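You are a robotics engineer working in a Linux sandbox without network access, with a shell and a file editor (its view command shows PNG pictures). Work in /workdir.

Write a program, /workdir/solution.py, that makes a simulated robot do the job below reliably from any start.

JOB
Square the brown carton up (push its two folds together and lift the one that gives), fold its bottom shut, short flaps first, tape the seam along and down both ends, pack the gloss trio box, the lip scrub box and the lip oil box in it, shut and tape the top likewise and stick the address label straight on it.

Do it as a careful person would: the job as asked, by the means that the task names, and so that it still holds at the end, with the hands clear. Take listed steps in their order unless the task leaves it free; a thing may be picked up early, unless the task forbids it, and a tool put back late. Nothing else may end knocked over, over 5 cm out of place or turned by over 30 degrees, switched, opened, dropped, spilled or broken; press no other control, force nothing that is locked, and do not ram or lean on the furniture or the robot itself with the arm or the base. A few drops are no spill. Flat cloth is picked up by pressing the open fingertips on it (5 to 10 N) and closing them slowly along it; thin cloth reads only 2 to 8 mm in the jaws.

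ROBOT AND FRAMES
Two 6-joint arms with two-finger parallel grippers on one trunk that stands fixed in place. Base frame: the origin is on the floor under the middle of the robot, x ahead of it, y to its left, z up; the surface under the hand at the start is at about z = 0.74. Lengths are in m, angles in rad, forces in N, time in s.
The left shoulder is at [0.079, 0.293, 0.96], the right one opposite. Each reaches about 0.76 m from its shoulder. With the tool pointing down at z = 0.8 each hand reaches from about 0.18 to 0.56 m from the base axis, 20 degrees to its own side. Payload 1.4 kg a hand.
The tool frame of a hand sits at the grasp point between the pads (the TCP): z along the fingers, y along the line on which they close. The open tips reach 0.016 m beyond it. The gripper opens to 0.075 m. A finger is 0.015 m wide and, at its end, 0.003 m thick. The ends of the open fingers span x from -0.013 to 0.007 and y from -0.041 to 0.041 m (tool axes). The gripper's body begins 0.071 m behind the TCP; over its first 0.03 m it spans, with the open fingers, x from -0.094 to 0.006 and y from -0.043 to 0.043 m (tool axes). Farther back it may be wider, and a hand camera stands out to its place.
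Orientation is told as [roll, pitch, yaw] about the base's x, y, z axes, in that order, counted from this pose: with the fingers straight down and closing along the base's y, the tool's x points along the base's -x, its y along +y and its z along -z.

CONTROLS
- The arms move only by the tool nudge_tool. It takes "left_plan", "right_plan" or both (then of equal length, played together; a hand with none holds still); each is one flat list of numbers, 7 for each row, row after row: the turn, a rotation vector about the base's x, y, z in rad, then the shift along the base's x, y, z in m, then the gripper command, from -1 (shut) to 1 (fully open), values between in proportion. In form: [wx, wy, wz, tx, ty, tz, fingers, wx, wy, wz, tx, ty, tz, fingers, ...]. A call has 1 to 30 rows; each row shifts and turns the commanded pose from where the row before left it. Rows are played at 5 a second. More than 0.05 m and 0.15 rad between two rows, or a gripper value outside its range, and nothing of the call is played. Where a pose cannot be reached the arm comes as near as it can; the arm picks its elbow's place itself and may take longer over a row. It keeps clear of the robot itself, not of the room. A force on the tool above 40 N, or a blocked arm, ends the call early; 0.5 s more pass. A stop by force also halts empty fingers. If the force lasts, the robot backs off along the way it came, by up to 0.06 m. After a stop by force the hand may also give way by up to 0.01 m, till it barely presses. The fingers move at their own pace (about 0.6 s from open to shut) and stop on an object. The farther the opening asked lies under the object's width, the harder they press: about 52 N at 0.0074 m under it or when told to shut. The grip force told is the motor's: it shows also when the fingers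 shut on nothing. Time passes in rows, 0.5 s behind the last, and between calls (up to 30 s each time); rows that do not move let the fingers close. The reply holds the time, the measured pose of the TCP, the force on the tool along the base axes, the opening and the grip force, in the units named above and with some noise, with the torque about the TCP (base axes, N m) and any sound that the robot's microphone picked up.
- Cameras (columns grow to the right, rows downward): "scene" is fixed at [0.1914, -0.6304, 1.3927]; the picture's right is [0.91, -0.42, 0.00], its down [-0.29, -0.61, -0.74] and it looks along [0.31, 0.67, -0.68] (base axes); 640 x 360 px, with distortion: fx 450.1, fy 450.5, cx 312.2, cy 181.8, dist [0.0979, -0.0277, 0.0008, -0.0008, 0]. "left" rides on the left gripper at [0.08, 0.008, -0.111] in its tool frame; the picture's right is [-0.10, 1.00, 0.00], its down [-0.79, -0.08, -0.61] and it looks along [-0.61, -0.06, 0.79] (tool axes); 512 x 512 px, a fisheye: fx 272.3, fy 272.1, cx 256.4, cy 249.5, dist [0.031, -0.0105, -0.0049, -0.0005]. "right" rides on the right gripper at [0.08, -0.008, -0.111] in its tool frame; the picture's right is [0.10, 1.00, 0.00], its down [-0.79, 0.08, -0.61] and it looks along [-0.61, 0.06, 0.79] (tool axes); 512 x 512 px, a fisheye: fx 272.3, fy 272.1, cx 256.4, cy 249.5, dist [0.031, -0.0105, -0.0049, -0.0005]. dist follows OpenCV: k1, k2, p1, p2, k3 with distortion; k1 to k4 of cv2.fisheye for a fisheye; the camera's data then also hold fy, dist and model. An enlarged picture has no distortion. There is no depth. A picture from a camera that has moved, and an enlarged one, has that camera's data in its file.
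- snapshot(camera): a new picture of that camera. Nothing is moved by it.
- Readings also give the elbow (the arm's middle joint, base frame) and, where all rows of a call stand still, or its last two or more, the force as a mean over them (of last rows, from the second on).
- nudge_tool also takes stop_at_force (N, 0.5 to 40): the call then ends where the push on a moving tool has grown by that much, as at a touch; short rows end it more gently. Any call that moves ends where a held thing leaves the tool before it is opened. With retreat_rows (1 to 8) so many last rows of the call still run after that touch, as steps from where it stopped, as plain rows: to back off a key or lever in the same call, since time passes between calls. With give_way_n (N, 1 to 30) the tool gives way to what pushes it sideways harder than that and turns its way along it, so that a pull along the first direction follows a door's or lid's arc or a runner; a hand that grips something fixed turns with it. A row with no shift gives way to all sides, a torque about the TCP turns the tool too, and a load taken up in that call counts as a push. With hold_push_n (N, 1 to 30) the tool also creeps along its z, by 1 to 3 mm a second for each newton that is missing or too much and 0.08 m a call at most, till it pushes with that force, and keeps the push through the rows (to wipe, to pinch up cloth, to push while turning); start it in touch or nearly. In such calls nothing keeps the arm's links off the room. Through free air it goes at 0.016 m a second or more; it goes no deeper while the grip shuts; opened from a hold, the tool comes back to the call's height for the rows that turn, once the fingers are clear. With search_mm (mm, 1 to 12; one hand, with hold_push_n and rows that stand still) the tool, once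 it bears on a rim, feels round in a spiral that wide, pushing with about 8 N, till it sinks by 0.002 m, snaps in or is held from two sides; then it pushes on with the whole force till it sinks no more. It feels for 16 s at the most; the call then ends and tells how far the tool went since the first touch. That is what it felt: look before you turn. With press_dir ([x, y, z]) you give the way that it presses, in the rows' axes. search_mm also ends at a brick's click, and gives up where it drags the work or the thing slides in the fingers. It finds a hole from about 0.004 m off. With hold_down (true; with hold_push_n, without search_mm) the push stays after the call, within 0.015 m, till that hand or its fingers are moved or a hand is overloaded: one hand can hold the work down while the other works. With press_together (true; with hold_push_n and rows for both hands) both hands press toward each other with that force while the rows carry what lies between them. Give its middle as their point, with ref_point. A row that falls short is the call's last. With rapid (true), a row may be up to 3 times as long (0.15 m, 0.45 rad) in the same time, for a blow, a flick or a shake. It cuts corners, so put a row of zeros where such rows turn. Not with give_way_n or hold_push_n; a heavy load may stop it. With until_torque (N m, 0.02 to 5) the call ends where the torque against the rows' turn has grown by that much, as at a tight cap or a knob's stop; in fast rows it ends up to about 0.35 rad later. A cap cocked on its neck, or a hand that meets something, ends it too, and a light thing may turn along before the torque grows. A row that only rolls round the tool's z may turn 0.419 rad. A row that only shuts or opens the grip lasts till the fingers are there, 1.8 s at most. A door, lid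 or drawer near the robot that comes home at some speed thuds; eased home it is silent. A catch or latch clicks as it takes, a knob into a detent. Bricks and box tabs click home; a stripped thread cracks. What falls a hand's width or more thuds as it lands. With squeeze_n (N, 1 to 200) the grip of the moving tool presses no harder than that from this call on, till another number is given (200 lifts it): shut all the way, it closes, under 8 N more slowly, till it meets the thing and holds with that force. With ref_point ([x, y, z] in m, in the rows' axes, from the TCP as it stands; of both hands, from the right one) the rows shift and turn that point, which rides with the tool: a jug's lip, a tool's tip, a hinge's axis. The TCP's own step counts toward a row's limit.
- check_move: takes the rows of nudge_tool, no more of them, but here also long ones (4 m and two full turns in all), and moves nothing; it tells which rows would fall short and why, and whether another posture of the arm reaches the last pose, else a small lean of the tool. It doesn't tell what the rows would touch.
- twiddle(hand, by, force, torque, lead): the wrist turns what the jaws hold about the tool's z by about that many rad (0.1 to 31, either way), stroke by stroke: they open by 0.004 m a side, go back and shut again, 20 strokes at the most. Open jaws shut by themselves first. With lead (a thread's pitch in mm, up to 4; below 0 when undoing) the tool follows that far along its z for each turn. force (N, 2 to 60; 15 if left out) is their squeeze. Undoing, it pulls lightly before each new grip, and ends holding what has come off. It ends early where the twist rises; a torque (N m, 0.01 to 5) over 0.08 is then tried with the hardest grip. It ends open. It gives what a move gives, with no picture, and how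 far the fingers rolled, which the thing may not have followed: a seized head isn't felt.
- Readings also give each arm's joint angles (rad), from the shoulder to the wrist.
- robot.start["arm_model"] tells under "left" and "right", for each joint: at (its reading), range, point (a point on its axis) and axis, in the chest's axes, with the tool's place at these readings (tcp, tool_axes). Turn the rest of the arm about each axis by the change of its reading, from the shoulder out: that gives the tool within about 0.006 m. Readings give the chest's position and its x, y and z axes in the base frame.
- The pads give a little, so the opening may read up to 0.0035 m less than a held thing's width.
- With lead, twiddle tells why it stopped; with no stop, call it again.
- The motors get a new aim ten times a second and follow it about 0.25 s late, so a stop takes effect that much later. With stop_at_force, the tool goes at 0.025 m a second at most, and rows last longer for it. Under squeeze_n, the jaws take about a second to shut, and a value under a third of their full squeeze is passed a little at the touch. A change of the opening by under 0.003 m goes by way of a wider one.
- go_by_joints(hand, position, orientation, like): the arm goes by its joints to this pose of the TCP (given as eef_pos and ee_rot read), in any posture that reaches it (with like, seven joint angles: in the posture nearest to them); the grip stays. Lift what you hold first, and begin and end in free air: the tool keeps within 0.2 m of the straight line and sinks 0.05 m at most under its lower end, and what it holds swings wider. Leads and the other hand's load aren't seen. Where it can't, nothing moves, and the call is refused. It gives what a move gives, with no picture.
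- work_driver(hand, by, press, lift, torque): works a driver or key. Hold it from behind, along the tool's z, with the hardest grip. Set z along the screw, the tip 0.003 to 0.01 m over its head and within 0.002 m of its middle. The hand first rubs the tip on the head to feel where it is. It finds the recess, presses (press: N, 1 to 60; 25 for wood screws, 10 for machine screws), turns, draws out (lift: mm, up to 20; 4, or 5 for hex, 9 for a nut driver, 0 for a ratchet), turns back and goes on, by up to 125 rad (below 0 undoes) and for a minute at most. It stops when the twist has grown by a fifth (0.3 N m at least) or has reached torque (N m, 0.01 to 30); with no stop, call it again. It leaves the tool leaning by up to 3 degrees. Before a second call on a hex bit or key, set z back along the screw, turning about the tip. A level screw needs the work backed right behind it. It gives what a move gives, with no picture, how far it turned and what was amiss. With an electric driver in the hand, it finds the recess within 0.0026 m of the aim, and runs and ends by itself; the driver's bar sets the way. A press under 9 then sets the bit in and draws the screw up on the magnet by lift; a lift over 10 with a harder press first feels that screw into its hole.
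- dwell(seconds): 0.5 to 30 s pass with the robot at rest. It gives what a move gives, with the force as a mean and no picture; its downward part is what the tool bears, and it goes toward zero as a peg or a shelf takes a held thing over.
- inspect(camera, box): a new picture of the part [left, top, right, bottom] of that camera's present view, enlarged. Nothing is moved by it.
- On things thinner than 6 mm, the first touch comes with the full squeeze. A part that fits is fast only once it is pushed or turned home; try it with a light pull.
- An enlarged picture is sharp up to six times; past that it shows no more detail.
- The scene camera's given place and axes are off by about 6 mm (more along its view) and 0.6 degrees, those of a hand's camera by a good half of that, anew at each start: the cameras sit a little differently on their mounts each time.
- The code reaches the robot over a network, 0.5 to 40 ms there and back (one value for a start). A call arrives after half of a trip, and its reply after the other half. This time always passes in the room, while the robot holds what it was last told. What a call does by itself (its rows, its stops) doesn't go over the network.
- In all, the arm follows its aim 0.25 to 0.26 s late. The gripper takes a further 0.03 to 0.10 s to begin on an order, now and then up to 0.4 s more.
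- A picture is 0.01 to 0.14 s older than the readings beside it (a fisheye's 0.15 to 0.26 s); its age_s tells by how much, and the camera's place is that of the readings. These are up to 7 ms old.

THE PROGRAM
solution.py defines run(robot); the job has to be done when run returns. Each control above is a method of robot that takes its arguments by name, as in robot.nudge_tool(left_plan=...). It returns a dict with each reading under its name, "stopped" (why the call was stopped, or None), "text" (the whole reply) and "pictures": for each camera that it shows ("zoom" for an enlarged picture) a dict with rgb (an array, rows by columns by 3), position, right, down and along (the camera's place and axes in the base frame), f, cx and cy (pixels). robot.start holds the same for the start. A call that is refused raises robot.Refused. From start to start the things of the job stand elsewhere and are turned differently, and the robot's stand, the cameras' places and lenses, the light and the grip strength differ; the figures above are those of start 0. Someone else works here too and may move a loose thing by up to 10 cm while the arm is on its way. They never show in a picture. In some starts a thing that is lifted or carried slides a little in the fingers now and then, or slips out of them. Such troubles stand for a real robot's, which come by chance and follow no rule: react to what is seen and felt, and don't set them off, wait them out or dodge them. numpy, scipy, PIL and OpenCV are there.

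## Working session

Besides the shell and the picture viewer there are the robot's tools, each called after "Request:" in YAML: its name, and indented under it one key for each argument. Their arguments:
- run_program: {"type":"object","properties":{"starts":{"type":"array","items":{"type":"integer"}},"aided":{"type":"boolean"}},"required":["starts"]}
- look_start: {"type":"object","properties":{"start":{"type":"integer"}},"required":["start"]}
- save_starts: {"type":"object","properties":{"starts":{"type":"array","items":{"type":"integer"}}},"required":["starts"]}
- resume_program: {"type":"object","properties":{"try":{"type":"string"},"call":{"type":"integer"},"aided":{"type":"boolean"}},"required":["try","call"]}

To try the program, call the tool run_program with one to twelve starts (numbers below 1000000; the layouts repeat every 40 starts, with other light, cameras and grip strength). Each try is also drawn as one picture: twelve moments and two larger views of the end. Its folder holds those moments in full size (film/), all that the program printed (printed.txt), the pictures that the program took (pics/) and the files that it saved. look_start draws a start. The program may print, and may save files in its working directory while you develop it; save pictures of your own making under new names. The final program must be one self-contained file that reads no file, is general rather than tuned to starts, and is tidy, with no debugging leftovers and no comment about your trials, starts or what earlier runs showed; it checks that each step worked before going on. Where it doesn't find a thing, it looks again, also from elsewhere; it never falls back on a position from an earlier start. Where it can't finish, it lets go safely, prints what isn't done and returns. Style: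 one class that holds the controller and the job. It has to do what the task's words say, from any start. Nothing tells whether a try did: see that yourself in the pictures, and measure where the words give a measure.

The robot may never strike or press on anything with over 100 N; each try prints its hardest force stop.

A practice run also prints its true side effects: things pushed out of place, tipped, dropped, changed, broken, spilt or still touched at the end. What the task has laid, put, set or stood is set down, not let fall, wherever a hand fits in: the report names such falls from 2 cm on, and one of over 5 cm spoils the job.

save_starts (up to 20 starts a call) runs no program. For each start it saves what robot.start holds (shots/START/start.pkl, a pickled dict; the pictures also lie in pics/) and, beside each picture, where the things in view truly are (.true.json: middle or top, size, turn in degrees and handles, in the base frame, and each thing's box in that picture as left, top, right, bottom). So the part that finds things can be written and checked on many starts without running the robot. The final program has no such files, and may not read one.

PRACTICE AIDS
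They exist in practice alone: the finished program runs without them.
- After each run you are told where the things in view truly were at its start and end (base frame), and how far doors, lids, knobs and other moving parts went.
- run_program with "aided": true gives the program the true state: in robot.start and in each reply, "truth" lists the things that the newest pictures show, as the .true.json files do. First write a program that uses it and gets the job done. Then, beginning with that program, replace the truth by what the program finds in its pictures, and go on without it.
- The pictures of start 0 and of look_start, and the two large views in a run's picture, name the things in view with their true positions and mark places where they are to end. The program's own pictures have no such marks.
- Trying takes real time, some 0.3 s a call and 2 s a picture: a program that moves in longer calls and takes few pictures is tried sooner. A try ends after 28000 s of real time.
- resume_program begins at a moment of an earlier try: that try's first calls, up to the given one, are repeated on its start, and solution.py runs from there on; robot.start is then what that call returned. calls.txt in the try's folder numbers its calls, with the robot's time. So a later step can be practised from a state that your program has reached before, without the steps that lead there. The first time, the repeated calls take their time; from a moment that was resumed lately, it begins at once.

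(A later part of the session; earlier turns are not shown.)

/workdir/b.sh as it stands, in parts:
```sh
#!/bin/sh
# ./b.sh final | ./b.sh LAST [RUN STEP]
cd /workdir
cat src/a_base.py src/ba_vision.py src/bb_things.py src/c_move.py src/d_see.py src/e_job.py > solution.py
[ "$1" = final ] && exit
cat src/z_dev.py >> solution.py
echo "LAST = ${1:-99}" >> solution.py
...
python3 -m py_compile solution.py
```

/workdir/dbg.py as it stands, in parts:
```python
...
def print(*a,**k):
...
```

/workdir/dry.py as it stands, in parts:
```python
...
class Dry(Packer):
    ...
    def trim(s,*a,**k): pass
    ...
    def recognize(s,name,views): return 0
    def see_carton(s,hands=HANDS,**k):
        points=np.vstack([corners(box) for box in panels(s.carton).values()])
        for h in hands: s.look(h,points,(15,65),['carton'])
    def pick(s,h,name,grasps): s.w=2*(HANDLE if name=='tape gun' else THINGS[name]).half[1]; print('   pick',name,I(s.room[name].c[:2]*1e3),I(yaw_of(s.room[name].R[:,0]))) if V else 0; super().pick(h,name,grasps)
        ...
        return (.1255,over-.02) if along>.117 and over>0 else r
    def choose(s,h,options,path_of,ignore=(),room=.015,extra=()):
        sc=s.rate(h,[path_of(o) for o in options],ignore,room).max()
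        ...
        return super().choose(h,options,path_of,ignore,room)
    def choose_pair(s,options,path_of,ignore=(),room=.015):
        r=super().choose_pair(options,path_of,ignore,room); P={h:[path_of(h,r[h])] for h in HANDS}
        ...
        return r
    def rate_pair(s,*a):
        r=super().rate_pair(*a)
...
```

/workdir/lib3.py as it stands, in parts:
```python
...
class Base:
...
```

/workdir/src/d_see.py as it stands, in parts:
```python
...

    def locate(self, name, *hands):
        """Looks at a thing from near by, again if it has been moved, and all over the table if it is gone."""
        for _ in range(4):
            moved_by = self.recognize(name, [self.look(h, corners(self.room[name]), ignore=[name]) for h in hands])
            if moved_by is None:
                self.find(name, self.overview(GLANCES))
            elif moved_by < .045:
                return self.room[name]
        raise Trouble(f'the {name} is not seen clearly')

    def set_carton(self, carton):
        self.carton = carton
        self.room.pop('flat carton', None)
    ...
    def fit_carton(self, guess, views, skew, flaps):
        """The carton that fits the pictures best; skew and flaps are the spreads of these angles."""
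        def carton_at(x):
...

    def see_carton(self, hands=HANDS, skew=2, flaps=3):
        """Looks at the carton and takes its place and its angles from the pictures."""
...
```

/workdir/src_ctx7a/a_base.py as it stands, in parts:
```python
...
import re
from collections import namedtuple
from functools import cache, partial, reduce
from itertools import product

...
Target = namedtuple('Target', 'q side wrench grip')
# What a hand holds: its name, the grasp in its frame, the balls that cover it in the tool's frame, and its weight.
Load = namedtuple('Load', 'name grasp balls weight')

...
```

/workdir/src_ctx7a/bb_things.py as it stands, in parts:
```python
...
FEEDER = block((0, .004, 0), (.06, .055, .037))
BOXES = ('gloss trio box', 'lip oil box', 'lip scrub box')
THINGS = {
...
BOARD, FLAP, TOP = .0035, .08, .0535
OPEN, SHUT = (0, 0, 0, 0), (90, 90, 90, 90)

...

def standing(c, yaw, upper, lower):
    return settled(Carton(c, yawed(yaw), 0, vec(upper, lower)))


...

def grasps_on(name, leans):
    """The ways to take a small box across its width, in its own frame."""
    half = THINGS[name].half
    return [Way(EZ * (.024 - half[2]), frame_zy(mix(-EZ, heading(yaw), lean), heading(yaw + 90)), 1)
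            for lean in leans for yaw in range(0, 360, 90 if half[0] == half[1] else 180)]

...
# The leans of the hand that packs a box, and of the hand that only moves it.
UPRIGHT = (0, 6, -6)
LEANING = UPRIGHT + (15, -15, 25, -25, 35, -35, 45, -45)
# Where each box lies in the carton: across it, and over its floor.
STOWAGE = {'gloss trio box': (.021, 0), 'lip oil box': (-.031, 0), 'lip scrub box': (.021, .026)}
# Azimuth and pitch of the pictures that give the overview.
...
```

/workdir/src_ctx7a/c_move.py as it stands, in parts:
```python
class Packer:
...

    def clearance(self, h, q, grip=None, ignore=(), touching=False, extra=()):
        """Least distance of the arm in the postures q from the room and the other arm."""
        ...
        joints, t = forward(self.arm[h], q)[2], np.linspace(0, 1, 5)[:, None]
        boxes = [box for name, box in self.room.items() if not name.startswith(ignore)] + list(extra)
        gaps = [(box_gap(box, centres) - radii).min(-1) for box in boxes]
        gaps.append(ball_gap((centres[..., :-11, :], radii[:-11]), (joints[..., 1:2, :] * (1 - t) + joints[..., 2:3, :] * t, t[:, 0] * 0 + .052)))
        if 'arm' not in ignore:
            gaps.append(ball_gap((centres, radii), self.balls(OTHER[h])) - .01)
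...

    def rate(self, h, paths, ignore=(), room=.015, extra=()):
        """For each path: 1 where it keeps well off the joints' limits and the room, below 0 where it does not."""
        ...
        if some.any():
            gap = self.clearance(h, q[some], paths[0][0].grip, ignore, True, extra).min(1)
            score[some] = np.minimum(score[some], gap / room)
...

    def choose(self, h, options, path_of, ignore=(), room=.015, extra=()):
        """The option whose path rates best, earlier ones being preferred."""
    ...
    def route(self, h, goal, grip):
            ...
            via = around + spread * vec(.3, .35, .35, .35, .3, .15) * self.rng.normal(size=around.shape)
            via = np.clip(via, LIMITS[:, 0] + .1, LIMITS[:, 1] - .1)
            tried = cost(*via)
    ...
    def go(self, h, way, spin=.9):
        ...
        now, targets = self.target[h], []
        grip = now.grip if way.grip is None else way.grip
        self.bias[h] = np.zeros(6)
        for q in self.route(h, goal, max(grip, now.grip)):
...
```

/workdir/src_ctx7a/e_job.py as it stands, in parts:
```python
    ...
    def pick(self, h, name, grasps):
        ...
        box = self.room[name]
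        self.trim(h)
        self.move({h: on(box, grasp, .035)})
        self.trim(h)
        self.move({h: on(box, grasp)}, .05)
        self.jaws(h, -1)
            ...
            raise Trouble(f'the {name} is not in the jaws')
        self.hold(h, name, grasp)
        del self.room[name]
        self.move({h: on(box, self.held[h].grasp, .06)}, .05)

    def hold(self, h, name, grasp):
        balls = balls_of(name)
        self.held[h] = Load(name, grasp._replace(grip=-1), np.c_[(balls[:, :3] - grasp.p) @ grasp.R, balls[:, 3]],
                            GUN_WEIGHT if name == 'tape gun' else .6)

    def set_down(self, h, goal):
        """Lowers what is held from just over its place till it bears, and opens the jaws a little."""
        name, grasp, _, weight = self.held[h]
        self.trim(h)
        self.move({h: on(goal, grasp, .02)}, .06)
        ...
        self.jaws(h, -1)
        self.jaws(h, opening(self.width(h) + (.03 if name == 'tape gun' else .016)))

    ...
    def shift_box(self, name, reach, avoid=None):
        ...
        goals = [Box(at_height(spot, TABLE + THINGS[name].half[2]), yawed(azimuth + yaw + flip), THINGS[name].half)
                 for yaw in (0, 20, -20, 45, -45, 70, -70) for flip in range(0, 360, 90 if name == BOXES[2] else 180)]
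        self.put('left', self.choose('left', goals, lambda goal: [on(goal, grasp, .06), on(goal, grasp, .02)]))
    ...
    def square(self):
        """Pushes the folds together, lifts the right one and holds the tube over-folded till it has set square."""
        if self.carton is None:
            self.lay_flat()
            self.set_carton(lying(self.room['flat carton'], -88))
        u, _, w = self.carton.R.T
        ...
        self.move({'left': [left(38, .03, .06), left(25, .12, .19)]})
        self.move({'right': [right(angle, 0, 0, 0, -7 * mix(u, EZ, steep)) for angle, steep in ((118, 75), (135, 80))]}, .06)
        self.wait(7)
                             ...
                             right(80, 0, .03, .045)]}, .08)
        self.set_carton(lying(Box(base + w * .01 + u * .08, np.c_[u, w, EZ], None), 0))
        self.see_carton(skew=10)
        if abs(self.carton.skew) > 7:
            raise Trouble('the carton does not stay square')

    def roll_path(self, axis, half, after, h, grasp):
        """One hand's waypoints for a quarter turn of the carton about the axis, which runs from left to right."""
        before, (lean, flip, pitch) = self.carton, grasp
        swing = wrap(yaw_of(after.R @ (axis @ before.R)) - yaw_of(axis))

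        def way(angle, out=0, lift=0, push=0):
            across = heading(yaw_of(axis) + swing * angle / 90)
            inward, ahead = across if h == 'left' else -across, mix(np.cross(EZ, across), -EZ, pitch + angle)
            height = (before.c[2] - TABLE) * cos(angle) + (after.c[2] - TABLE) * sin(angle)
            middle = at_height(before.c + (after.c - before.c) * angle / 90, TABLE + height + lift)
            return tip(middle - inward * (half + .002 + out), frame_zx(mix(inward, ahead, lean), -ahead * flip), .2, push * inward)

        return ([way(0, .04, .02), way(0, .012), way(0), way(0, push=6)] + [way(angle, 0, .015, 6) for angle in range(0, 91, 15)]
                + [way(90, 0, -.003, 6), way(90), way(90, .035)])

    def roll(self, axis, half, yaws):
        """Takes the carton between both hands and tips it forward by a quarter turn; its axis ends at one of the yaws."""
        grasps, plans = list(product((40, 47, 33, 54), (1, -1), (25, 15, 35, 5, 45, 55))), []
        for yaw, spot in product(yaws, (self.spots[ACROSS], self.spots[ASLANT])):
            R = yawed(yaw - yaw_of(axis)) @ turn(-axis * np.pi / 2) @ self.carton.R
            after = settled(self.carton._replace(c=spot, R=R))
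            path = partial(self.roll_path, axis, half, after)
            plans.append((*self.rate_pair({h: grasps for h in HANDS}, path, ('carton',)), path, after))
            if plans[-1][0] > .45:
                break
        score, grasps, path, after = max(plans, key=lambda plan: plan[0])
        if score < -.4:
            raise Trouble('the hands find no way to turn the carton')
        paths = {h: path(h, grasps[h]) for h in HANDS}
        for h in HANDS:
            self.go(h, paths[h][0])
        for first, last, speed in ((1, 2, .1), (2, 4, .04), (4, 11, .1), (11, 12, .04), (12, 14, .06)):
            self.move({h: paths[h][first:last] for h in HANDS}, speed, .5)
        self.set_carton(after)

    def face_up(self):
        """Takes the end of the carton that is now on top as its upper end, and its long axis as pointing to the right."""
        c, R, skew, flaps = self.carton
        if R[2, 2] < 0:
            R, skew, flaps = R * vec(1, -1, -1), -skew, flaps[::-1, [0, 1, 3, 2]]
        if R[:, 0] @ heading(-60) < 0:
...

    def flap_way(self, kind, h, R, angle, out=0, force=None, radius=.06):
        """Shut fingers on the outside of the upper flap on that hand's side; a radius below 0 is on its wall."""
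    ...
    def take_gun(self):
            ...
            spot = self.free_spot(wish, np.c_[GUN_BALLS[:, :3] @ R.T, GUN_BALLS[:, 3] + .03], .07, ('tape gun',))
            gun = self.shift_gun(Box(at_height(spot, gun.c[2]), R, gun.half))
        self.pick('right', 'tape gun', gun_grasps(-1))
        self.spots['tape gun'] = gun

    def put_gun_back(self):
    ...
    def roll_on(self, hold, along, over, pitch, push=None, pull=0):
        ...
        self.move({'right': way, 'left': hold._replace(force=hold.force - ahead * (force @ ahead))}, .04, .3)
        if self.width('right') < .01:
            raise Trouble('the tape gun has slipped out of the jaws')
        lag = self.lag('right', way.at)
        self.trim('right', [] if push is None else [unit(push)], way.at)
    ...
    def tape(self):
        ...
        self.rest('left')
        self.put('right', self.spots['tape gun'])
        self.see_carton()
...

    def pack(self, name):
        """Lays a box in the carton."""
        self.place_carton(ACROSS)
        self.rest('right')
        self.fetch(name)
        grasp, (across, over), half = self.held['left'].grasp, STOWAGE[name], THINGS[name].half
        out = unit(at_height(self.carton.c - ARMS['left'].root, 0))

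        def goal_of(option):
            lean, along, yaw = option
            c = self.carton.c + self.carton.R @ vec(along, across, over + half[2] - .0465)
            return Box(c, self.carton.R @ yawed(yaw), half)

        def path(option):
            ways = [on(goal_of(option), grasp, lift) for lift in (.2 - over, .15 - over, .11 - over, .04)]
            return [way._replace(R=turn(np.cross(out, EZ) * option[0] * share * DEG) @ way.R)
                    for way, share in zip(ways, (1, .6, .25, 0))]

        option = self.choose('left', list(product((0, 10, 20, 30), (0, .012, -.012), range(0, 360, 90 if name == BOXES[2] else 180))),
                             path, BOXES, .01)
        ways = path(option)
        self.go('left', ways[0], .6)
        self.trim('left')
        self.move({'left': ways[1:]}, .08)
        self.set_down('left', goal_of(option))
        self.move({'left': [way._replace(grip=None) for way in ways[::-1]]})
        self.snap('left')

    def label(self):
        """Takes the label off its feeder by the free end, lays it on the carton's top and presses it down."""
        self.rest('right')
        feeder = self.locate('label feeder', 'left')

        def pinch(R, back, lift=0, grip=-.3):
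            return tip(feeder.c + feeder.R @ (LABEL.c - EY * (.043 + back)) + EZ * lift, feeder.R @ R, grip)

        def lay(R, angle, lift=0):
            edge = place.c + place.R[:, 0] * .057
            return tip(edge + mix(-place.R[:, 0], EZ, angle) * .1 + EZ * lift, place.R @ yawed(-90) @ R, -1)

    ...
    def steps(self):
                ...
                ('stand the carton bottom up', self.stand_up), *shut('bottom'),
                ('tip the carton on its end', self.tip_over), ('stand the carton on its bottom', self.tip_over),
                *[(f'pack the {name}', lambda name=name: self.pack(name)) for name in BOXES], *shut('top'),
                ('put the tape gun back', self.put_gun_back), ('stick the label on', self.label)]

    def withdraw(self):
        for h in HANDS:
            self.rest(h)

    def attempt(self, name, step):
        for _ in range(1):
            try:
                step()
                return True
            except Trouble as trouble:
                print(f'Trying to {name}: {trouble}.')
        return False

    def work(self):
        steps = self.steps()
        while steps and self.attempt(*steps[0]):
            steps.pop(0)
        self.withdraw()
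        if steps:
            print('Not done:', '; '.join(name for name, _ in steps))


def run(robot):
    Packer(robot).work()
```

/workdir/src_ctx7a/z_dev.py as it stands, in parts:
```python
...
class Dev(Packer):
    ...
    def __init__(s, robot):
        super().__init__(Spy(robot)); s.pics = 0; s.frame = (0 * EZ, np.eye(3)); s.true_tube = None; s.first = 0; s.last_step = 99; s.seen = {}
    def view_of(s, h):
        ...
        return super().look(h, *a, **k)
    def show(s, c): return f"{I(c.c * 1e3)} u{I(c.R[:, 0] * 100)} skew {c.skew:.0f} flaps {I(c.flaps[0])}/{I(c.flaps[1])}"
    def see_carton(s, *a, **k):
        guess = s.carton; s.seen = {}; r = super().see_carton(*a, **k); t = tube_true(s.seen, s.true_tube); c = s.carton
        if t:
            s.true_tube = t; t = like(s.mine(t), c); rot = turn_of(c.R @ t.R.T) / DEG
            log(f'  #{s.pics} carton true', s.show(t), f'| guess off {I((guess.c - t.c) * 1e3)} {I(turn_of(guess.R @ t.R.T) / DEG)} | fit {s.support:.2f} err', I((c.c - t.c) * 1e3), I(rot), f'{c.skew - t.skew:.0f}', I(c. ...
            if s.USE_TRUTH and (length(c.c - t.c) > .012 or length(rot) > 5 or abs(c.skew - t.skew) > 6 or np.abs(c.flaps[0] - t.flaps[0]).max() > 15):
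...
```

```bash
cd /workdir; python3 - <<'E'
from ed import *
sub('a','from collections import namedtuple\n','from collections import namedtuple\nfrom contextlib import suppress\n')
sub('a','''# What a hand holds: its name, the grasp in its frame, the balls that cover it in the tool's frame, and its weight.
Load = namedtuple('Load', 'name grasp balls weight')''','''# What a hand holds: its name, where it lay, the grasp in its frame, the balls that cover it in the tool's frame, its weight.
Load = namedtuple('Load', 'name origin grasp balls weight')''')
# ---- moving
sub('m','''        if 'arm' not in ignore:''','''        gaps.append(dot(joints[..., 4, :] - self.arm[h].root, heading(q[..., :1] / DEG)) - .08)
        if 'arm' not in ignore:''')
sub('m','LIMITS[:, 0] + .1, LIMITS[:, 1] - .1)','LIMITS[:, 0] + .25, LIMITS[:, 1] - .25)')
sub('m','grip = now.grip if way.grip is None else way.grip\n        self.bias','grip = now.grip if way.grip is None or self.held[h] else way.grip\n        self.bias')
cut('m','    def choose(self','    def rate_pair','''    def best_of(self, h, options, path_of, ignore=(), room=.015):
        """The best rating of an option's path, earlier options being preferred, and that option."""
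        score = self.rate(h, [path_of(option) for option in options], ignore, room) - np.linspace(0, .3, len(options))
        return score.max(), options[score.argmax()]

    def choose(self, h, options, path_of, ignore=(), room=.015):
        score, option = self.best_of(h, options, path_of, ignore, room)
        if score < -.45:
            raise Trouble(f'the {h} hand finds no room for its work')
        return option

''')
sub('m','ignore=(), touching=False, extra=()):','ignore=(), touching=False):')
sub('m',' if not name.startswith(ignore)] + list(extra)',' if not name.startswith(ignore)]')
sub('m','def rate(self, h, paths, ignore=(), room=.015, extra=()):','def rate(self, h, paths, ignore=(), room=.015):')
sub('m','ignore, True, extra).min(1)','ignore, True).min(1)')
# ---- things
sub('t','Way(EZ * (.024 - half[2]), frame_zy','Way(EZ * max(.024 - half[2], half[2] - .004), frame_zy')
sub('t','UPRIGHT = (0, 6, -6)','UPRIGHT = (0, 4, -4)')
sub('t',"BOXES = ('gloss trio box', 'lip oil box', 'lip scrub box')","BOXES = ('gloss trio box', 'lip scrub box', 'lip oil box')")
sub('t',"{'gloss trio box': (.021, 0), 'lip oil box': (-.031, 0), 'lip scrub box': (.021, .026)}","{'gloss trio box': (-.028, 0), 'lip scrub box': (-.034, .026), 'lip oil box': (.034, 0)}")
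sub('t','''def grasps_on(name, leans):''','''def symmetries(name):
    """The turns that leave a small box as it was."""
    return range(0, 360, 90 if THINGS[name].half[0] == THINGS[name].half[1] else 180)


def grasps_on(name, leans):''')
sub('t','for yaw in range(0, 360, 90 if half[0] == half[1] else 180)]','for yaw in symmetries(name)]')
sub('t','''def standing(c, yaw, upper, lower):
    return settled(Carton(c, yawed(yaw), 0, vec(upper, lower)))
''','''def faced_up(carton):
    """A standing carton with the end that is on top as its upper end and its long axis pointing to the right."""
    c, R, skew, flaps = carton
    if R[2, 2] < -.5:
        R, skew, flaps = R * vec(1, -1, -1), -skew, flaps[::-1, [0, 1, 3, 2]]
    if R[2, 2] > .5 and R[:, 0] @ heading(-60) < 0:
        R, flaps = R * vec(-1, -1, 1), flaps[:, [1, 0, 3, 2]]
    return Carton(c, R, skew, flaps)
''')
sub('t',"OPEN, SHUT = (0, 0, 0, 0), (90, 90, 90, 90)","# The angles of an end's flaps at the stages of shutting it.\nSTAGES = OPEN, *_ = (0, 0, 0, 0), (50, 50, 0, 0), (86, 86, 0, 0), (88, 88, 52, 52), (90, 90, 90, 90)")
# ---- seeing
cut('s','    def locate(self','    def set_carton','''    def locate(self, name, *hands):
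        """Looks at a thing from near by, again if it has been moved, and all over the table if it is gone."""
        moved_by = 0 if name in self.room else None
        for _ in range(4):
            if moved_by is None:
                self.find(name, self.overview(GLANCES))
            moved_by = self.recognize(name, [self.look(h, corners(self.room[name]), ignore=[name]) for h in hands])
            if moved_by is not None and moved_by < .045:
                return self.room[name]
        raise Trouble(f'the {name} is not seen clearly')

''')
sub('s','''"""The carton that fits the pictures best; skew and flaps are the spreads of these angles."""''','''"""How well a carton near the guess fits the pictures, and that carton; skew and flaps are these angles' spreads."""''')
s=open('src/d_see.py').read(); i=s.index('    def see_carton')
open('src/d_see.py','w').write(s[:i]+'''    def see_carton(self, others=(), skew=2, flaps=3):
        """Takes the carton's place and angles from new pictures; it may also be in one of the other states."""
        for _ in range(3):
            states = [self.carton, *others]
            points = np.vstack([corners(box) for box in panels(self.carton).values()])
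            views = [self.look(h, points, (25, 65), ['carton']) for h in HANDS]
            fits = [self.fit_carton(state, views, skew, flaps) for state in states]
            if max(support for support, _ in fits) < .45:
                for c, R, *angles in states * (24 // len(states)):
                    x, y, yaw = self.rng.normal(size=3) * (.06, .06, 12)
                    fits.append(self.fit_carton(Carton(c + vec(x, y, 0), yawed(yaw) @ R, *angles), views, skew, flaps))
            support, carton = max(fits, key=lambda fit: fit[0])
            self.set_carton(carton)
            if support > .38 and length(carton.c - states[0].c) < .05 and length(turn_of(carton.R @ states[0].R.T)) < .5:
                return views
        raise Trouble('the carton is not seen clearly')

    def is_packed(self, name):
        """Whether the box's colour is seen inside the carton."""
        c, R, _, _ = self.carton
        points = c + square_grid(20, .005) * (1, .7, 0) @ R.T
        view = self.look('left', points[::8, ::8].reshape(-1, 3) * 1., (0, 25))
        like = likeness(self.tints_at(view, points, panels(self.carton).values()), THINGS[name].colours[0])
        return np.nansum(like) > 25
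''')
# ---- job
sub('j','''        self.hold(h, name, grasp)
        del self.room[name]
''','''        self.hold(h, name, grasp)
''')
sub('j','''        self.held[h] = Load(name, grasp._replace(grip=-1), np.c_[(balls[:, :3] - grasp.p) @ grasp.R, balls[:, 3]],
                            GUN_WEIGHT if name == 'tape gun' else .6)
''','''        self.held[h] = Load(name, self.room.pop(name), grasp._replace(grip=-1),
                            np.c_[(balls[:, :3] - grasp.p) @ grasp.R, balls[:, 3]], GUN_WEIGHT if name == 'tape gun' else .6)

    def check_hold(self, h):
        if self.width(h) < .01:
            name, self.held[h] = self.held[h].name, None
            raise Trouble(f'the {name} has slipped out of the jaws')
''')
sub('j','''        self.move({h: on(box, self.held[h].grasp, .06)}, .05)
''','''        self.move({h: on(box, self.held[h].grasp, .06)}, .05)
        self.check_hold(h)
''')
sub('j','name, grasp, _, weight = self.held[h]\n        self.trim(h)','name, _, grasp, _, weight = self.held[h]\n        self.check_hold(h)\n        self.trim(h)')
sub('j','''        self.trim(h)
        if self.width(h) < .01:
            raise Trouble(f'the {name} has slipped out of the jaws')
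        self.move({h: on(goal, grasp, 0''','''        self.check_hold(h)
        if self.lag(h)[2] < -.014:
            raise Trouble(f'the {name} meets something on its way down')
        self.trim(h)
        self.move({h: on(goal, grasp, 0''')
sub('j',"(.03 if name == 'tape gun' else .016)","(.03 if name == 'tape gun' else .013)")
sub('j','for flip in range(0, 360, 90 if name == BOXES[2] else 180)]','for flip in symmetries(name)]')
sub('j','''        if self.width('right') < .01:
            raise Trouble('the tape gun has slipped out of the jaws')
''','''        self.check_hold('right')
''')
sub('j',"        self.spots['tape gun'] = gun\n","")
sub('j',"            gun = self.shift_gun(Box(at_height(spot","            self.shift_gun(Box(at_height(spot")
sub('j',"self.put('right', self.spots['tape gun'])","self.put('right', self.held['right'].origin)")
# squaring
sub('j','''        if self.carton is None:
            self.lay_flat()
''','''        if self.carton and self.carton.skew < -80:
            c, R, _, _ = self.carton
            self.carton, self.room = None, {name: box for name, box in self.room.items() if not name.startswith('carton')}
            self.room['flat carton'] = Box(at_height(c, TABLE + .007), yawed(yaw_of(R[:, 0])), THINGS['flat carton'].half)
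        if self.carton is None:
            self.lay_flat()
''')
sub('j','((118, 75), (135, 80))','((118, 75), (139, 80))')
sub('j','''        self.set_carton(lying(Box(base + w * .01 + u * .08, np.c_[u, w, EZ], None), 0))
        self.see_carton(skew=10)
''','''        states = [lying(Box(base + w * .01 + u * .08, np.c_[u, w, EZ], None), skew) for skew in (0, -35, -62, -87)]
        self.set_carton(states[0])
        self.see_carton(states[1:], skew=10)
''')
cut('j','    def roll_path','    def flap_way','''    def roll_path(self, axis, half, after, h, grasp):
        """One hand's waypoints for a quarter turn of the carton about the axis, which runs from left to right.

        The fingertips pinch it beside its middle, toward the side that is to come up, so that its weight helps it round.
        """
        before, (lean, roll, pitch) = self.carton, grasp
        swing = wrap(yaw_of(after.R @ (axis @ before.R)) - yaw_of(axis))

        def way(angle, out=0, lift=0, push=0):
            across = heading(yaw_of(axis) + swing * angle / 90)
            inward, front = across if h == 'left' else -across, np.cross(EZ, across)
            height = (before.c[2] - TABLE) * cos(angle) + (after.c[2] - TABLE) * sin(angle)
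            middle = at_height(before.c + (after.c - before.c) * angle / 90, TABLE + height + lift)
            p, ahead = middle - mix(front, -EZ, angle - 15) * .029 - inward * (half + out), mix(front, -EZ, pitch + angle)
            return poke(p, frame_zx(mix(inward, ahead, lean), -ahead) @ yawed(roll), inward, push * inward)

        return ([way(0, .04, .02), way(0, .015), way(0), way(0, push=6)] + [way(angle, 0, .018, 6) for angle in range(0, 91, 15)]
                + [way(90, 0, -.003, 6), way(90), way(90, .035)])

    def roll(self, axis, half, yaws):
        """Takes the carton between both hands and tips it forward by a quarter turn; its axis ends at one of the yaws."""
        options, plans = {}, []
        for h in HANDS:
            grasps = list(product((40, 47, 33, 54), (0, 180, 30, -30, 150, 210), (25, 15, 35, 5, 45, 55)))
            scores = self.rate(h, [self.roll_path(axis, half, self.carton, h, grasp)[2:3] for grasp in grasps], ('arm',))
            options[h] = [grasp for grasp, score in zip(grasps, scores) if score > min(.4, scores.max() - .2)]
        for yaw, spot in product(yaws, (self.spots[ACROSS], self.spots[ASLANT])):
            states = [settled(self.carton._replace(c=spot, R=yawed(yaw - yaw_of(axis)) @ turn(-axis * angle * DEG) @ self.carton.R))
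                      for angle in (90, 0, 180)]
            path = partial(self.roll_path, axis, half, states[0])
            plans.append((*self.rate_pair(options, path, ('carton',)), path, states))
            if plans[-1][0] > .45:
                break
        score, grasps, path, states = max(plans, key=lambda plan: plan[0])
        if score < -.4:
            raise Trouble('the hands find no way to turn the carton')
        paths = {h: path(h, grasps[h]) for h in HANDS}
        for h in HANDS:
            self.go(h, paths[h][0])
        for first, last, speed in ((1, 2, .1), (2, 4, .04), (4, 11, .1), (11, 12, .04), (12, 14, .06)):
            for h in HANDS if first < 4 else ():
                self.trim(h)
            self.move({h: paths[h][first:last] for h in HANDS}, speed, .5)
        self.set_carton(faced_up(states[0]))
        self.see_carton([faced_up(state) for state in states[1:]], skew=2 if self.carton.flaps.max() > 60 else 8)

    def stand_up(self):
        if self.carton.R[2, 2] < .5:
            self.roll(self.carton.R[:, 0], .1135, (ACROSS, ACROSS - 10))
        if self.carton.R[2, 2] < .5:
            raise Trouble('the carton does not stand up')

    def turn_over(self):
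        """Gives the carton quarter turns about the axis through its long walls till it stands on its taped end."""
        for _ in range(4):
            if self.carton.R[2, 2] > .5 and self.carton.flaps[1].min() > 60:
                return
            axis = self.carton.R[:, 1]
            self.roll(-axis * np.sign(axis[1]), .0835, (-106, -112, -100))
        raise Trouble('the carton does not turn over')

    def place_carton(self, yaw):
        """Leads the carton by one of its upright long flaps to the place for that yaw."""
        for _ in range(4):
            start = Box(self.carton.c, self.carton.R, vec(.11, .08, 0))
            goal = Box(at_height(self.spots[yaw], start.c[2]), yawed(yaw), start.half)
            if apart(start, goal) < .025:
                return
            grasps = []
            for along, lean, side, flip in product((0, -.045, .045), (0, -15, 15, -30, 30, -45, 45), (1, -1), (1, -1)):
                flap = mix(EZ, -EY * side, self.carton.flaps[0, 2 + (side < 0)])
                grasps.append(Way(vec(along, .0815 * side, .05) + flap * .062,
                                  frame_zy(mix(-flap, EX, lean), np.cross(flap, EX) * flip), 0))
            plans = {h: self.best_of(h, grasps, lambda grasp: [on(start, grasp, .04), on(start, grasp), on(goal, grasp),
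                                                               on(goal, grasp, .04)], ('carton', 'arm')) for h in HANDS}
            h = max(HANDS, key=lambda h: plans[h][0] + .2 * (h == 'left'))
            score, grasp = plans[h]
            if score < -.45:
                raise Trouble('the hands find no way to lead the carton')
            self.rest(OTHER[h])
            self.go(h, on(start, grasp, .04))
            self.trim(h)
            self.move({h: on(start, grasp)}, .06)
            self.jaws(h, -1)
            pinch = grasp._replace(grip=-1)
            self.move({h: [on(between(start, goal, share), pinch, .005) for share in (0, .5, 1)]}, .08, .4)
            self.trim(h, [EZ])
            self.move({h: on(goal, pinch)})
            self.jaws(h, 0)
            self.move({h: on(goal, grasp, .05)})
            self.set_carton(self.carton._replace(c=goal.c, R=goal.R))
            self.see_carton(skew=2 if self.carton.flaps.max() > 60 else 6)
        raise Trouble('the carton does not come to its place')

''')
cut('j','    def pack(self','    def label(self','''    def pack(self, name):
        """Lays a box in the carton; the hand passes the flaps' rim with its broad palm first, then with its camera."""
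        if name not in self.room and self.is_packed(name):
            return
        self.place_carton(ACROSS)
        self.rest('right')
        self.fetch(name)
        grasp, (across, over), half = self.held['left'].grasp, STOWAGE[name], THINGS[name].half
        c, R, _, _ = self.carton
        lean_axis, rim = np.cross(unit(at_height(c - ARMS['left'].root, 0)), EZ), c[2] + .05 + FLAP

        def goal_of(option):
            return Box(c + R @ vec(0, across, over + half[2] - .0465), R @ yawed(option[1]), half)

        def path(option):
            last = on(goal_of(option), grasp, .02)
            return [Way(at_height(last.p + last.R[:, 0] * ahead - R[:, 1] * across * inward, max(rim + height, last.p[2])),
                        turn(lean_axis * option[0] * share * DEG) @ last.R)
                    for height, ahead, inward, share in ((.055, .01, .5, 1), (-.02, .02, .5, .5), (-.075, .02, .5, 0),
                                                         (-.088, -.008, .3, 0), (-.125, -.008, 0, 0))]

        option = self.choose('left', list(product((0, 10, 20, 30), symmetries(name))), path, ('carton',))
        ways = path(option)
        self.go('left', ways[0], .6)
        self.check_hold('left')
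        self.trim('left')
        self.move({'left': ways[1:3]}, .08)
        if self.lag('left')[2] < -.014:
            raise Trouble('the hand meets the rim of the carton')
        self.trim('left')
        self.move({'left': ways[3:]}, .06)
        self.set_down('left', goal_of(option))
        del self.room[name]
        self.move({'left': [on(goal_of(option), grasp._replace(grip=None), .02)] + ways[::-1]})
        if not self.is_packed(name):
            raise Trouble(f'the {name} is not seen in the carton')
        self.see_carton()

''')
sub('j',"""                ('tip the carton on its end', self.tip_over), ('stand the carton on its bottom', self.tip_over),
""","""                ('turn the carton over', self.turn_over),
""")
cut('j','    def withdraw','    def work','''    def withdraw(self):
        """Backs the hands off, puts back what they hold and brings them to rest."""
        for h in HANDS:
            with suppress(Trouble):
                if self.held[h]:
                    self.check_hold(h)
            self.take_over(h, -1 if self.held[h] else opening(self.width(h) + .012))
            p, R = self.pose(h)[:2]
            with suppress(Trouble):
                self.jaws(h, self.target[h].grip)
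                if self.clearance(h, self.target[h].q, ignore=('arm',)) < .02:
                    self.move({h: Way(p + EZ * .04 - R[:, 2] * .03, R)}, .06)
        for h in sorted(HANDS, key=lambda h: bool(self.held[h])):
            with suppress(Trouble):
                if self.held[h]:
                    self.put(h, self.held[h].origin)
                self.rest(h)

    def attempt(self, name, step):
        for _ in range(3):
            try:
                step()
                return True
            except (Trouble, self.robot.Refused) as trouble:
                print(f'Trying to {name}: {trouble}.')
            self.withdraw()
            if self.carton:
                with suppress(Trouble):
                    self.see_carton([self.carton._replace(flaps=vec(stage, self.carton.flaps[1])) for stage in STAGES], 6, 12)
        return False

''')
# shim
sub('z','''guess = s.carton; s.seen = {}; r = super().see_carton(*a, **k); t =''','''guess = s.carton; s.seen = {}; s.sups = []; r = super().see_carton(*a, **k); s.support = max(s.sups[-len(a[0]) - 1:] if a and len(s.sups) < 20 else s.sups); t =''')
sub('z','''    def show(s, c):''','''    def fit_carton(s, *a):
        r = super().fit_carton(*a); s.sups.append(r[0]); return r
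    def is_packed(s, name):
        r = super().is_packed(name); t = tube_true(s.robot.fresh, s.true_tube); T = s.robot.truth
        if t: t = like(t, s.carton._replace(R=s.frame[1].T @ s.carton.R))
        log(f'  #{s.pics} packed', r, *[f"{n.split()[1]} {I((vec(*T[n]['centre']) - t.c) @ t.R * 1e3)} {wrap(T[n]['yaw'] - yaw_of(t.R[:, 0]), 90):.0f}" for n in BOXES if t and n in s.robot.fresh])
        return r
    def show(s, c):''')
sub('z',"s.last_step = 99; s.seen = {}","s.last_step = 99; s.seen = {}; s.sups = []")
sub('z',"| fit {s.support:.2f} err'","| fit {s.support:.2f}/{len(s.sups)} err'")
E
python3 - <<'E'
s=open('/workdir/dry.py').read()
s=s.replace("def see_carton(s,hands=HANDS,**k):","def is_packed(s,name):\n        c,R,_,_=s.carton; s.look('left',(c+square_grid(20,.005)*(1,.7,0)@R.T)[::8,::8].reshape(-1,3),(0,25)); return True\n    def see_carton(s,*a,**k):").replace("for h in hands: s.look(h,points,(15,65)","for h in HANDS: s.look(h,points,(25,65)").replace(",room=.015,extra=())",",room=.015)")
open('/workdir/dry.py','w').write(s)
E
sed -i 's/reshape(-1, 3) \* 1\., (0, 25))/reshape(-1, 3), (0, 25))/' src/d_see.py
export OMP_NUM_THREADS=1; (timeout 500 python3 dry.py 1 3 6 > v/d1.txt 2>&1 &  timeout 500 python3 dry.py 9 13 15 > v/d2.txt 2>&1; wait); cat v/d1.txt v/d2.txt | cut -c1-200
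```

```text
== layout 1
   spots {'flat': '41,-14', -32: '42,-7', -90: '39,-1'}
   slide flat carton 532,-250 -53 -> 410,-140 ['-16,0/25/0', '16,0/25/0'] {}
      roll 0.36 {'left': (33, 0, 35), 'right': (33, 0, 25)}
      roll -0.09 {'left': (33, 30, 35), 'right': (40, -30, 25)}
      roll -0.51 {'left': (40, 0, 35), 'right': (40, -30, 35)}
      roll -0.55 {'left': (33, 0, 35), 'right': (40, -30, 25)}
      roll 0.34 {'left': (40, 0, 5), 'right': (40, 180, 55)}
      roll 0.12 {'left': (40, 0, 5), 'right': (40, 210, 45)}
      roll 0.34 {'left': (47, 0, 5), 'right': (40, 180, 55)}
      roll 0.27 {'left': (40, 0, 5), 'right': (40, 180, 55)}
      roll 0.12 {'left': (47, 0, 15), 'right': (40, 210, 45)}
      roll -0.37 {'left': (40, 0, 15), 'right': (40, 210, 45)}
      roll 0.44 {'left': (40, 30, 15), 'right': (40, -30, 55)}
      roll 0.14 {'left': (33, 0, 15), 'right': (33, 180, 55)}
      roll -0.03 {'left': (40, 30, 15), 'right': (40, -30, 55)}
      roll -0.27 {'left': (33, 0, 15), 'right': (40, -30, 55)}
      roll 0.44 {'left': (40, 0, 25), 'right': (40, -30, 55)}
      roll -0.02 {'left': (40, 0, 25), 'right': (40, -30, 55)}
      ! put:1235 right {} j 3 0
      ! put:1237 right {} j 4 -1
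   sim 1132 calls 456
== layout 3
   spots {'flat': '31,-23', -32: '42,-15', -90: '32,-8'}
   slide flat carton 467,-258 -63 -> 310,-230 ['-16,0/10/90', '16,0/10/0'] {'tape gun': -9}
      ! slide:1243 left {'arm': -9} j 4 14
  TROUBLE square the carton up the right arm cannot reach its place ['square:1375', 'go:881']
Not done: square the carton up; stand the carton bottom up; fold the bottom's short flaps; fold the bottom's long flaps; tape the bottom; turn the carton over; pack the gloss trio box; pack the lip sc
   sim 109 calls 40
== layout 6
   spots {'flat': '39,-17', -32: '35,-20', -90: '38,-2'}
   slide flat carton 332,-288 -152 -> 390,-170 ['-16,0/38/90', '16,9/10/-90'] {'label feeder': -15}
      roll 0.44 {'left': (40, 30, 35), 'right': (40, 0, 25)}
      roll -0.46 {'left': (33, 150, 45), 'right': (40, 0, 25)}
      roll -0.48 {'left': (40, 30, 35), 'right': (40, -30, 35)}
      roll -0.01 {'left': (33, 30, 45), 'right': (40, 0, 25)}
      roll -0.38 {'left': (33, 30, 5), 'right': (40, -30, 55)}
      roll -0.37 {'left': (40, 30, 25), 'right': (40, -30, 55)}
      roll -0.38 {'left': (40, 0, 5), 'right': (40, -30, 55)}
      roll -0.09 {'left': (40, 30, 15), 'right': (40, -30, 55)}
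      roll -0.38 {'left': (40, 0, 15), 'right': (40, -30, 55)}
      roll -0.65 {'left': (40, 180, 25), 'right': (40, -30, 55)}
      ! roll:1444 right {} j 3 2
      roll 0.12 {'left': (40, 30, 15), 'right': (47, -30, 55)}
      roll 0.0 {'left': (40, 30, 25), 'right': (40, -30, 55)}
      roll 0.12 {'left': (40, 0, 15), 'right': (47, -30, 55)}
      roll 0.09 {'left': (40, 30, 15), 'right': (47, -30, 55)}
      roll 0.12 {'left': (40, 30, 25), 'right': (47, -30, 55)}
      roll -0.31 {'left': (40, 30, 35), 'right': (40, -30, 55)}
      choose shift_box:1276 -0.52
  TROUBLE pack the gloss trio box the left hand finds no room for its work ['<lambda>:1818', 'pack:1725', 'fetch:1291', 'shift_box:1276', 'choose:31', 'choose:822']
Not done: pack the gloss trio box; pack the lip scrub box; pack the lip oil box; fold the top's short flaps; fold the top's long flaps; tape the top; put the tape gun back; stick the label on
   sim 608 calls 242
== layout 9
      choose shift_box:1276 -0.44
  TROUBLE make room the left hand finds no room for its work ['make_room:1330', 'park:1283', 'shift_box:1276', 'choose:31', 'choose:822']
Not done: make room; square the carton up; stand the carton bottom up; fold the bottom's short flaps; fold the bottom's long flaps; tape the bottom; turn the carton over; pack the gloss trio box; pack
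   sim 75 calls 35
== layout 13
   spots {'flat': '29,-13', -32: '42,-8', -90: '37,-3'}
   slide flat carton 301,-153 -121 -> 290,-130 ['-16,0/10/0', '16,0/-12/90'] {}
      roll -0.52 {'left': (33, 30, 45), 'right': (33, 0, 55)}
      roll -1.27 {'left': (33, 30, 45), 'right': (33, 0, 55)}
      roll -0.86 {'left': (33, 30, 45), 'right': (33, 0, 55)}
      roll -1.5 {'left': (33, 30, 45), 'right': (33, 0, 55)}
  TROUBLE stand the carton bottom up the hands find no way to turn the carton ['stand_up:1450', 'roll:1437']
Not done: stand the carton bottom up; fold the bottom's short flaps; fold the bottom's long flaps; tape the bottom; turn the carton over; pack the gloss trio box; pack the lip scrub box; pack the lip 
   sim 148 calls 54
== layout 15
   spots {'flat': '33,-17', -32: '42,-10', -90: '34,-6'}
   slide flat carton 298,-175 -110 -> 330,-170 ['-16,0/10/0', '16,0/-12/45'] {}
      roll -0.2 {'left': (33, 180, 55), 'right': (40, 0, 45)}
      roll -1.11 {'left': (33, 210, 55), 'right': (40, 0, 45)}
      roll -1.36 {'left': (33, 180, 55), 'right': (40, 0, 45)}
      roll -3.28 {'left': (33, 210, 55), 'right': (40, 0, 45)}
      ! roll:1444 right {} j 4 -3
      ! roll:1444 left {} j 4 -2
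      ! see_carton:17 left {} j 4 0
      ! see_carton:17 right {} j 4 1
      roll 0.24 {'left': (40, 180, 15), 'right': (40, 210, 55)}
      roll -0.62 {'left': (40, 30, 5), 'right': (40, 180, 55)}
      roll 0.24 {'left': (40, 30, 5), 'right': (40, 210, 55)}
      roll -0.09 {'left': (40, 30, 5), 'right': (40, 180, 55)}
      roll -0.1 {'left': (40, 30, 25), 'right': (40, 180, 55)}
      roll -1.15 {'left': (40, 180, 15), 'right': (40, 180, 55)}
      roll -0.06 {'left': (33, 150, 25), 'right': (40, 210, 55)}
      roll -0.31 {'left': (33, 30, 25), 'right': (40, -30, 55)}
      roll -0.1 {'left': (40, 0, 35), 'right': (40, 210, 55)}
      roll -1.27 {'left': (40, 0, 25), 'right': (40, 210, 55)}
      roll -0.06 {'left': (33, 180, 35), 'right': (40, 210, 55)}
      roll -0.26 {'left': (33, 150, 25), 'right': (40, -30, 55)}
      ! roll:1440 right {'trunk': -8} j 3 2
      choose pack:1740 -0.23
  TROUBLE pack the lip oil box the left arm cannot reach a place on its way ['<lambda>:1818', 'pack:1749', 'move:771']
Not done: pack the lip oil box; fold the top's short flaps; fold the top's long flaps; tape the top; put the tape gun back; stick the label on
   sim 727 calls 282
```

```bash
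cd /workdir; cat > t43.py <<'E'
from nv import *
for n in range(40):
    T={}
    for f in glob.glob(f'shots/{n}/pics/*.true.json'):
        d=json.load(open(f)); d=d if isinstance(d,list) else d.get('things',d)
        for t in d: T[t['name']]=t
    o=lambda k:(I(vec(*T[k]['centre'][:2])*100)+'/'+I(T[k]['yaw'])) if k in T else '-'
    b=flat_true(T)
    print(f"{n:2d} lab {o('address label'):12s} gun {o('red tape gun'):12s} cart {I(b.c[:2]*100)+'/'+I(yaw_of(b.R[:,0])) if b else '-':12s}",*[f'{o(k):11s}' for k in BOXES])
E
python3 t43.py; cat t24.py | head -30
```

```text
 0 lab 60,26/-55    gun -            cart 44,-13/-96   36,22/102   49,42/102   60,7/-23   
 1 lab 64,10/-99    gun -            cart 53,-25/-53   48,9/-19    49,25/-56   54,36/-99  
 2 lab 54,22/-78    gun -            cart 44,-25/-111  50,8/-14    27,4/-80    38,8/-100  
 3 lab 49,10/-94    gun -            cart 47,-26/-63   30,0/30     51,22/118   20,15/-105 
 4 lab 68,26/-69    gun -            cart 51,-16/-60   40,26/95    52,16/168   62,8/-116  
 5 lab 59,16/-66    gun 43,-48/5     cart 45,-22/-98   42,5/-35    27,2/167    44,18/49   
 6 lab 62,-13/-131  gun -            cart 33,-29/-152  49,-2/-98   53,16/-117  68,2/-44   
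 7 lab 59,17/-86    gun -            cart 47,-18/-62   34,23/-166  36,12/21    48,13/138  
 8 lab 54,13/-79    gun -            cart 37,-29/-119  46,33/-105  43,4/-53    26,14/90   
 9 lab 63,-12/-135  gun -            cart 38,-27/-106  39,4/-165   71,6/-84    54,11/-148 
10 lab 58,23/-104   gun -            cart 39,-15/-89   30,17/-110  57,40/128   41,19/-104 
11 lab 63,18/-109   gun -            cart 43,-32/-119  37,-1/-43   39,26/33    55,2/43    
12 lab 54,7/-78     gun -            cart 42,-20/-125  25,-2/-151  38,29/49    53,29/59   
13 lab 49,17/-117   gun -            cart 30,-15/-121  22,16/165   46,37/-174  31,34/140  
14 lab 63,11/-95    gun -            cart 48,-27/-121  38,4/27     48,26/103   36,24/-40  
15 lab 48,15/-96    gun -            cart 30,-18/-110  36,10/31    44,31/-126  27,23/-141 
16 lab 69,12/-106   gun -            cart 51,-21/-114  44,26/22    51,17/-63   70,36/-158 
17 lab 69,9/-85     gun -            cart 51,-26/-109  45,13/-91   62,22/-46   46,26/-45  
18 lab 64,14/-78    gun -            cart 50,-23/-79   37,6/1      35,16/87    61,29/-161 
19 lab 59,9/-91     gun -            cart 42,-22/-84   32,21/23    55,32/13    59,20/9    
20 lab 58,17/-73    gun -            cart 44,-21/-65   30,12/-69   43,28/23    41,7/-133  
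21 lab 64,10/-90    gun -            cart 48,-22/-126  66,30/100   36,-6/128   41,12/-134 
22 lab 64,22/-94    gun -            cart 45,-11/-103  31,20/74    45,29/32    48,20/-178 
23 lab 58,11/-90    gun -            cart 46,-25/-90   32,10/-172  46,30/115   48,6/-54   
24 lab 59,18/-68    gun -            cart 45,-27/-95   42,13/166   49,33/48    58,5/-178  
25 lab 64,21/-99    gun -            cart 53,-24/-109  35,19/-108  51,31/-149  49,9/-104  
26 lab 58,16/-103   gun -            cart 41,-19/-101  34,25/96    48,36/-58   32,12/109  
27 lab 59,10/-80    gun -            cart 45,-31/-83   43,26/-59   45,11/165   36,-1/24   
28 lab 59,13/-105   gun -            cart 50,-22/-78   35,1/-84    49,10/-94   38,15/118  
29 lab 53,22/-85    gun -            cart 51,-22/-93   34,13/-101  46,39/86    34,34/109  
30 lab 64,12/-107   gun -            cart 46,-26/-62   41,2/-67    44,24/128   53,22/-94  
31 lab 63,15/-58    gun -            cart 42,-25/-83   48,26/107   40,5/87     30,11/90   
32 lab 59,15/-108   gun -            cart 43,-26/-88   36,21/-72   32,4/121    49,1/-89   
33 lab 64,18/-90    gun -            cart 56,-23/-69   42,5/123    36,17/-118  48,18/-77  
34 lab 58,21/-90    gun -            cart 45,-13/-90   38,19/161   64,6/134    59,35/-52  
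35 lab 59,8/-91     gun -            cart 41,-26/-115  40,4/85     59,32/-100  44,15/-177 
36 lab 63,16/-86    gun -            cart 48,-21/-116  44,11/-12   35,-1/179   42,23/138  
37 lab 69,18/-120   gun -            cart 44,-19/-71   38,11/-13   56,33/49    51,12/50   
38 lab 59,16/-109   gun -            cart 45,-22/-118  45,6/6      32,11/83    38,22/120  
39 lab 59,9/-119    gun -            cart 47,-25/-99   34,21/30    29,-5/-68   60,21/-154 
import sys; A=sys.argv[1:]; sys.argv=sys.argv[:1]
exec(open('dry.py').read()); exec(open('top.py').read()); ims=[]
for n in map(int,A):
    s=Dry(Fake(pickle.load(open(f'shots/{n}/start.pkl','rb')))); s.n=n; s.w=0; s.told=set(); s.survey(); s.park=lambda n:0; s.make_room(); ims.append(topview(s,str(n)))
mont(ims,'v/m.png',3)
```

```bash
cd /workdir; python3 - <<'E'
from ed import *
sub('j','before, (lean, roll, pitch) = self.carton, grasp','before, (lean, roll, pitch, share) = self.carton, grasp')
sub('j','mix(front, -EZ, pitch + angle)','mix(front, -EZ, pitch + angle * share)')
sub('j','(0, 180, 30, -30, 150, 210), (25, 15, 35, 5, 45, 55)))','(0, 180, 30, -30, 150, 210), (65, 55, 75, 45, 85), (0,)))')
E
OMP_NUM_THREADS=1 timeout 500 python3 dry.py 1 15 2>&1 | grep -v slide | cut -c1-200; ./b.sh 3
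```

```text
== layout 1
   spots {'flat': '41,-14', -32: '42,-7', -90: '39,-1'}
      ! put:1235 right {} j 3 0
      ! put:1237 right {} j 4 -1
   sim 1126 calls 456
== layout 15
   spots {'flat': '33,-17', -32: '42,-10', -90: '34,-6'}
      choose pack:1740 -0.23
  TROUBLE pack the lip oil box the left arm cannot reach a place on its way ['<lambda>:1818', 'pack:1749', 'move:771']
Not done: pack the lip oil box; fold the top's short flaps; fold the top's long flaps; tape the top; put the tape gun back; stick the label on
   sim 712 calls 281
```

Request:
run_program:
  starts: [2,10]
  aided: true

```text
start 2: the simulator could not run this start; take another

start 10: the simulator could not run this start; take another
```

```bash
cd /workdir; ls runs | tail -4; ls runs/050* 2>/dev/null | head; tail -3 solution.py; python3 -c "import solution"; df -h /workdir | tail -1; free -g | head -2; uptime
```

```text
049_start14
049_start2
049_start22
049_start5
    finally: log(f"END call {s.robot.n} t{s.reading['time_s']:.0f} real {time.time() - T0:.0f}")
LAST = 3
RESUME = None
/dev/vda        252G  2.6G   79G   4% /
               total        used        free      shared  buff/cache   available
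Mem:               3           0           3           0           0           3
 21:59:06 up  5:14,  0 users,  load average: 1.02, 0.98, 0.78
```

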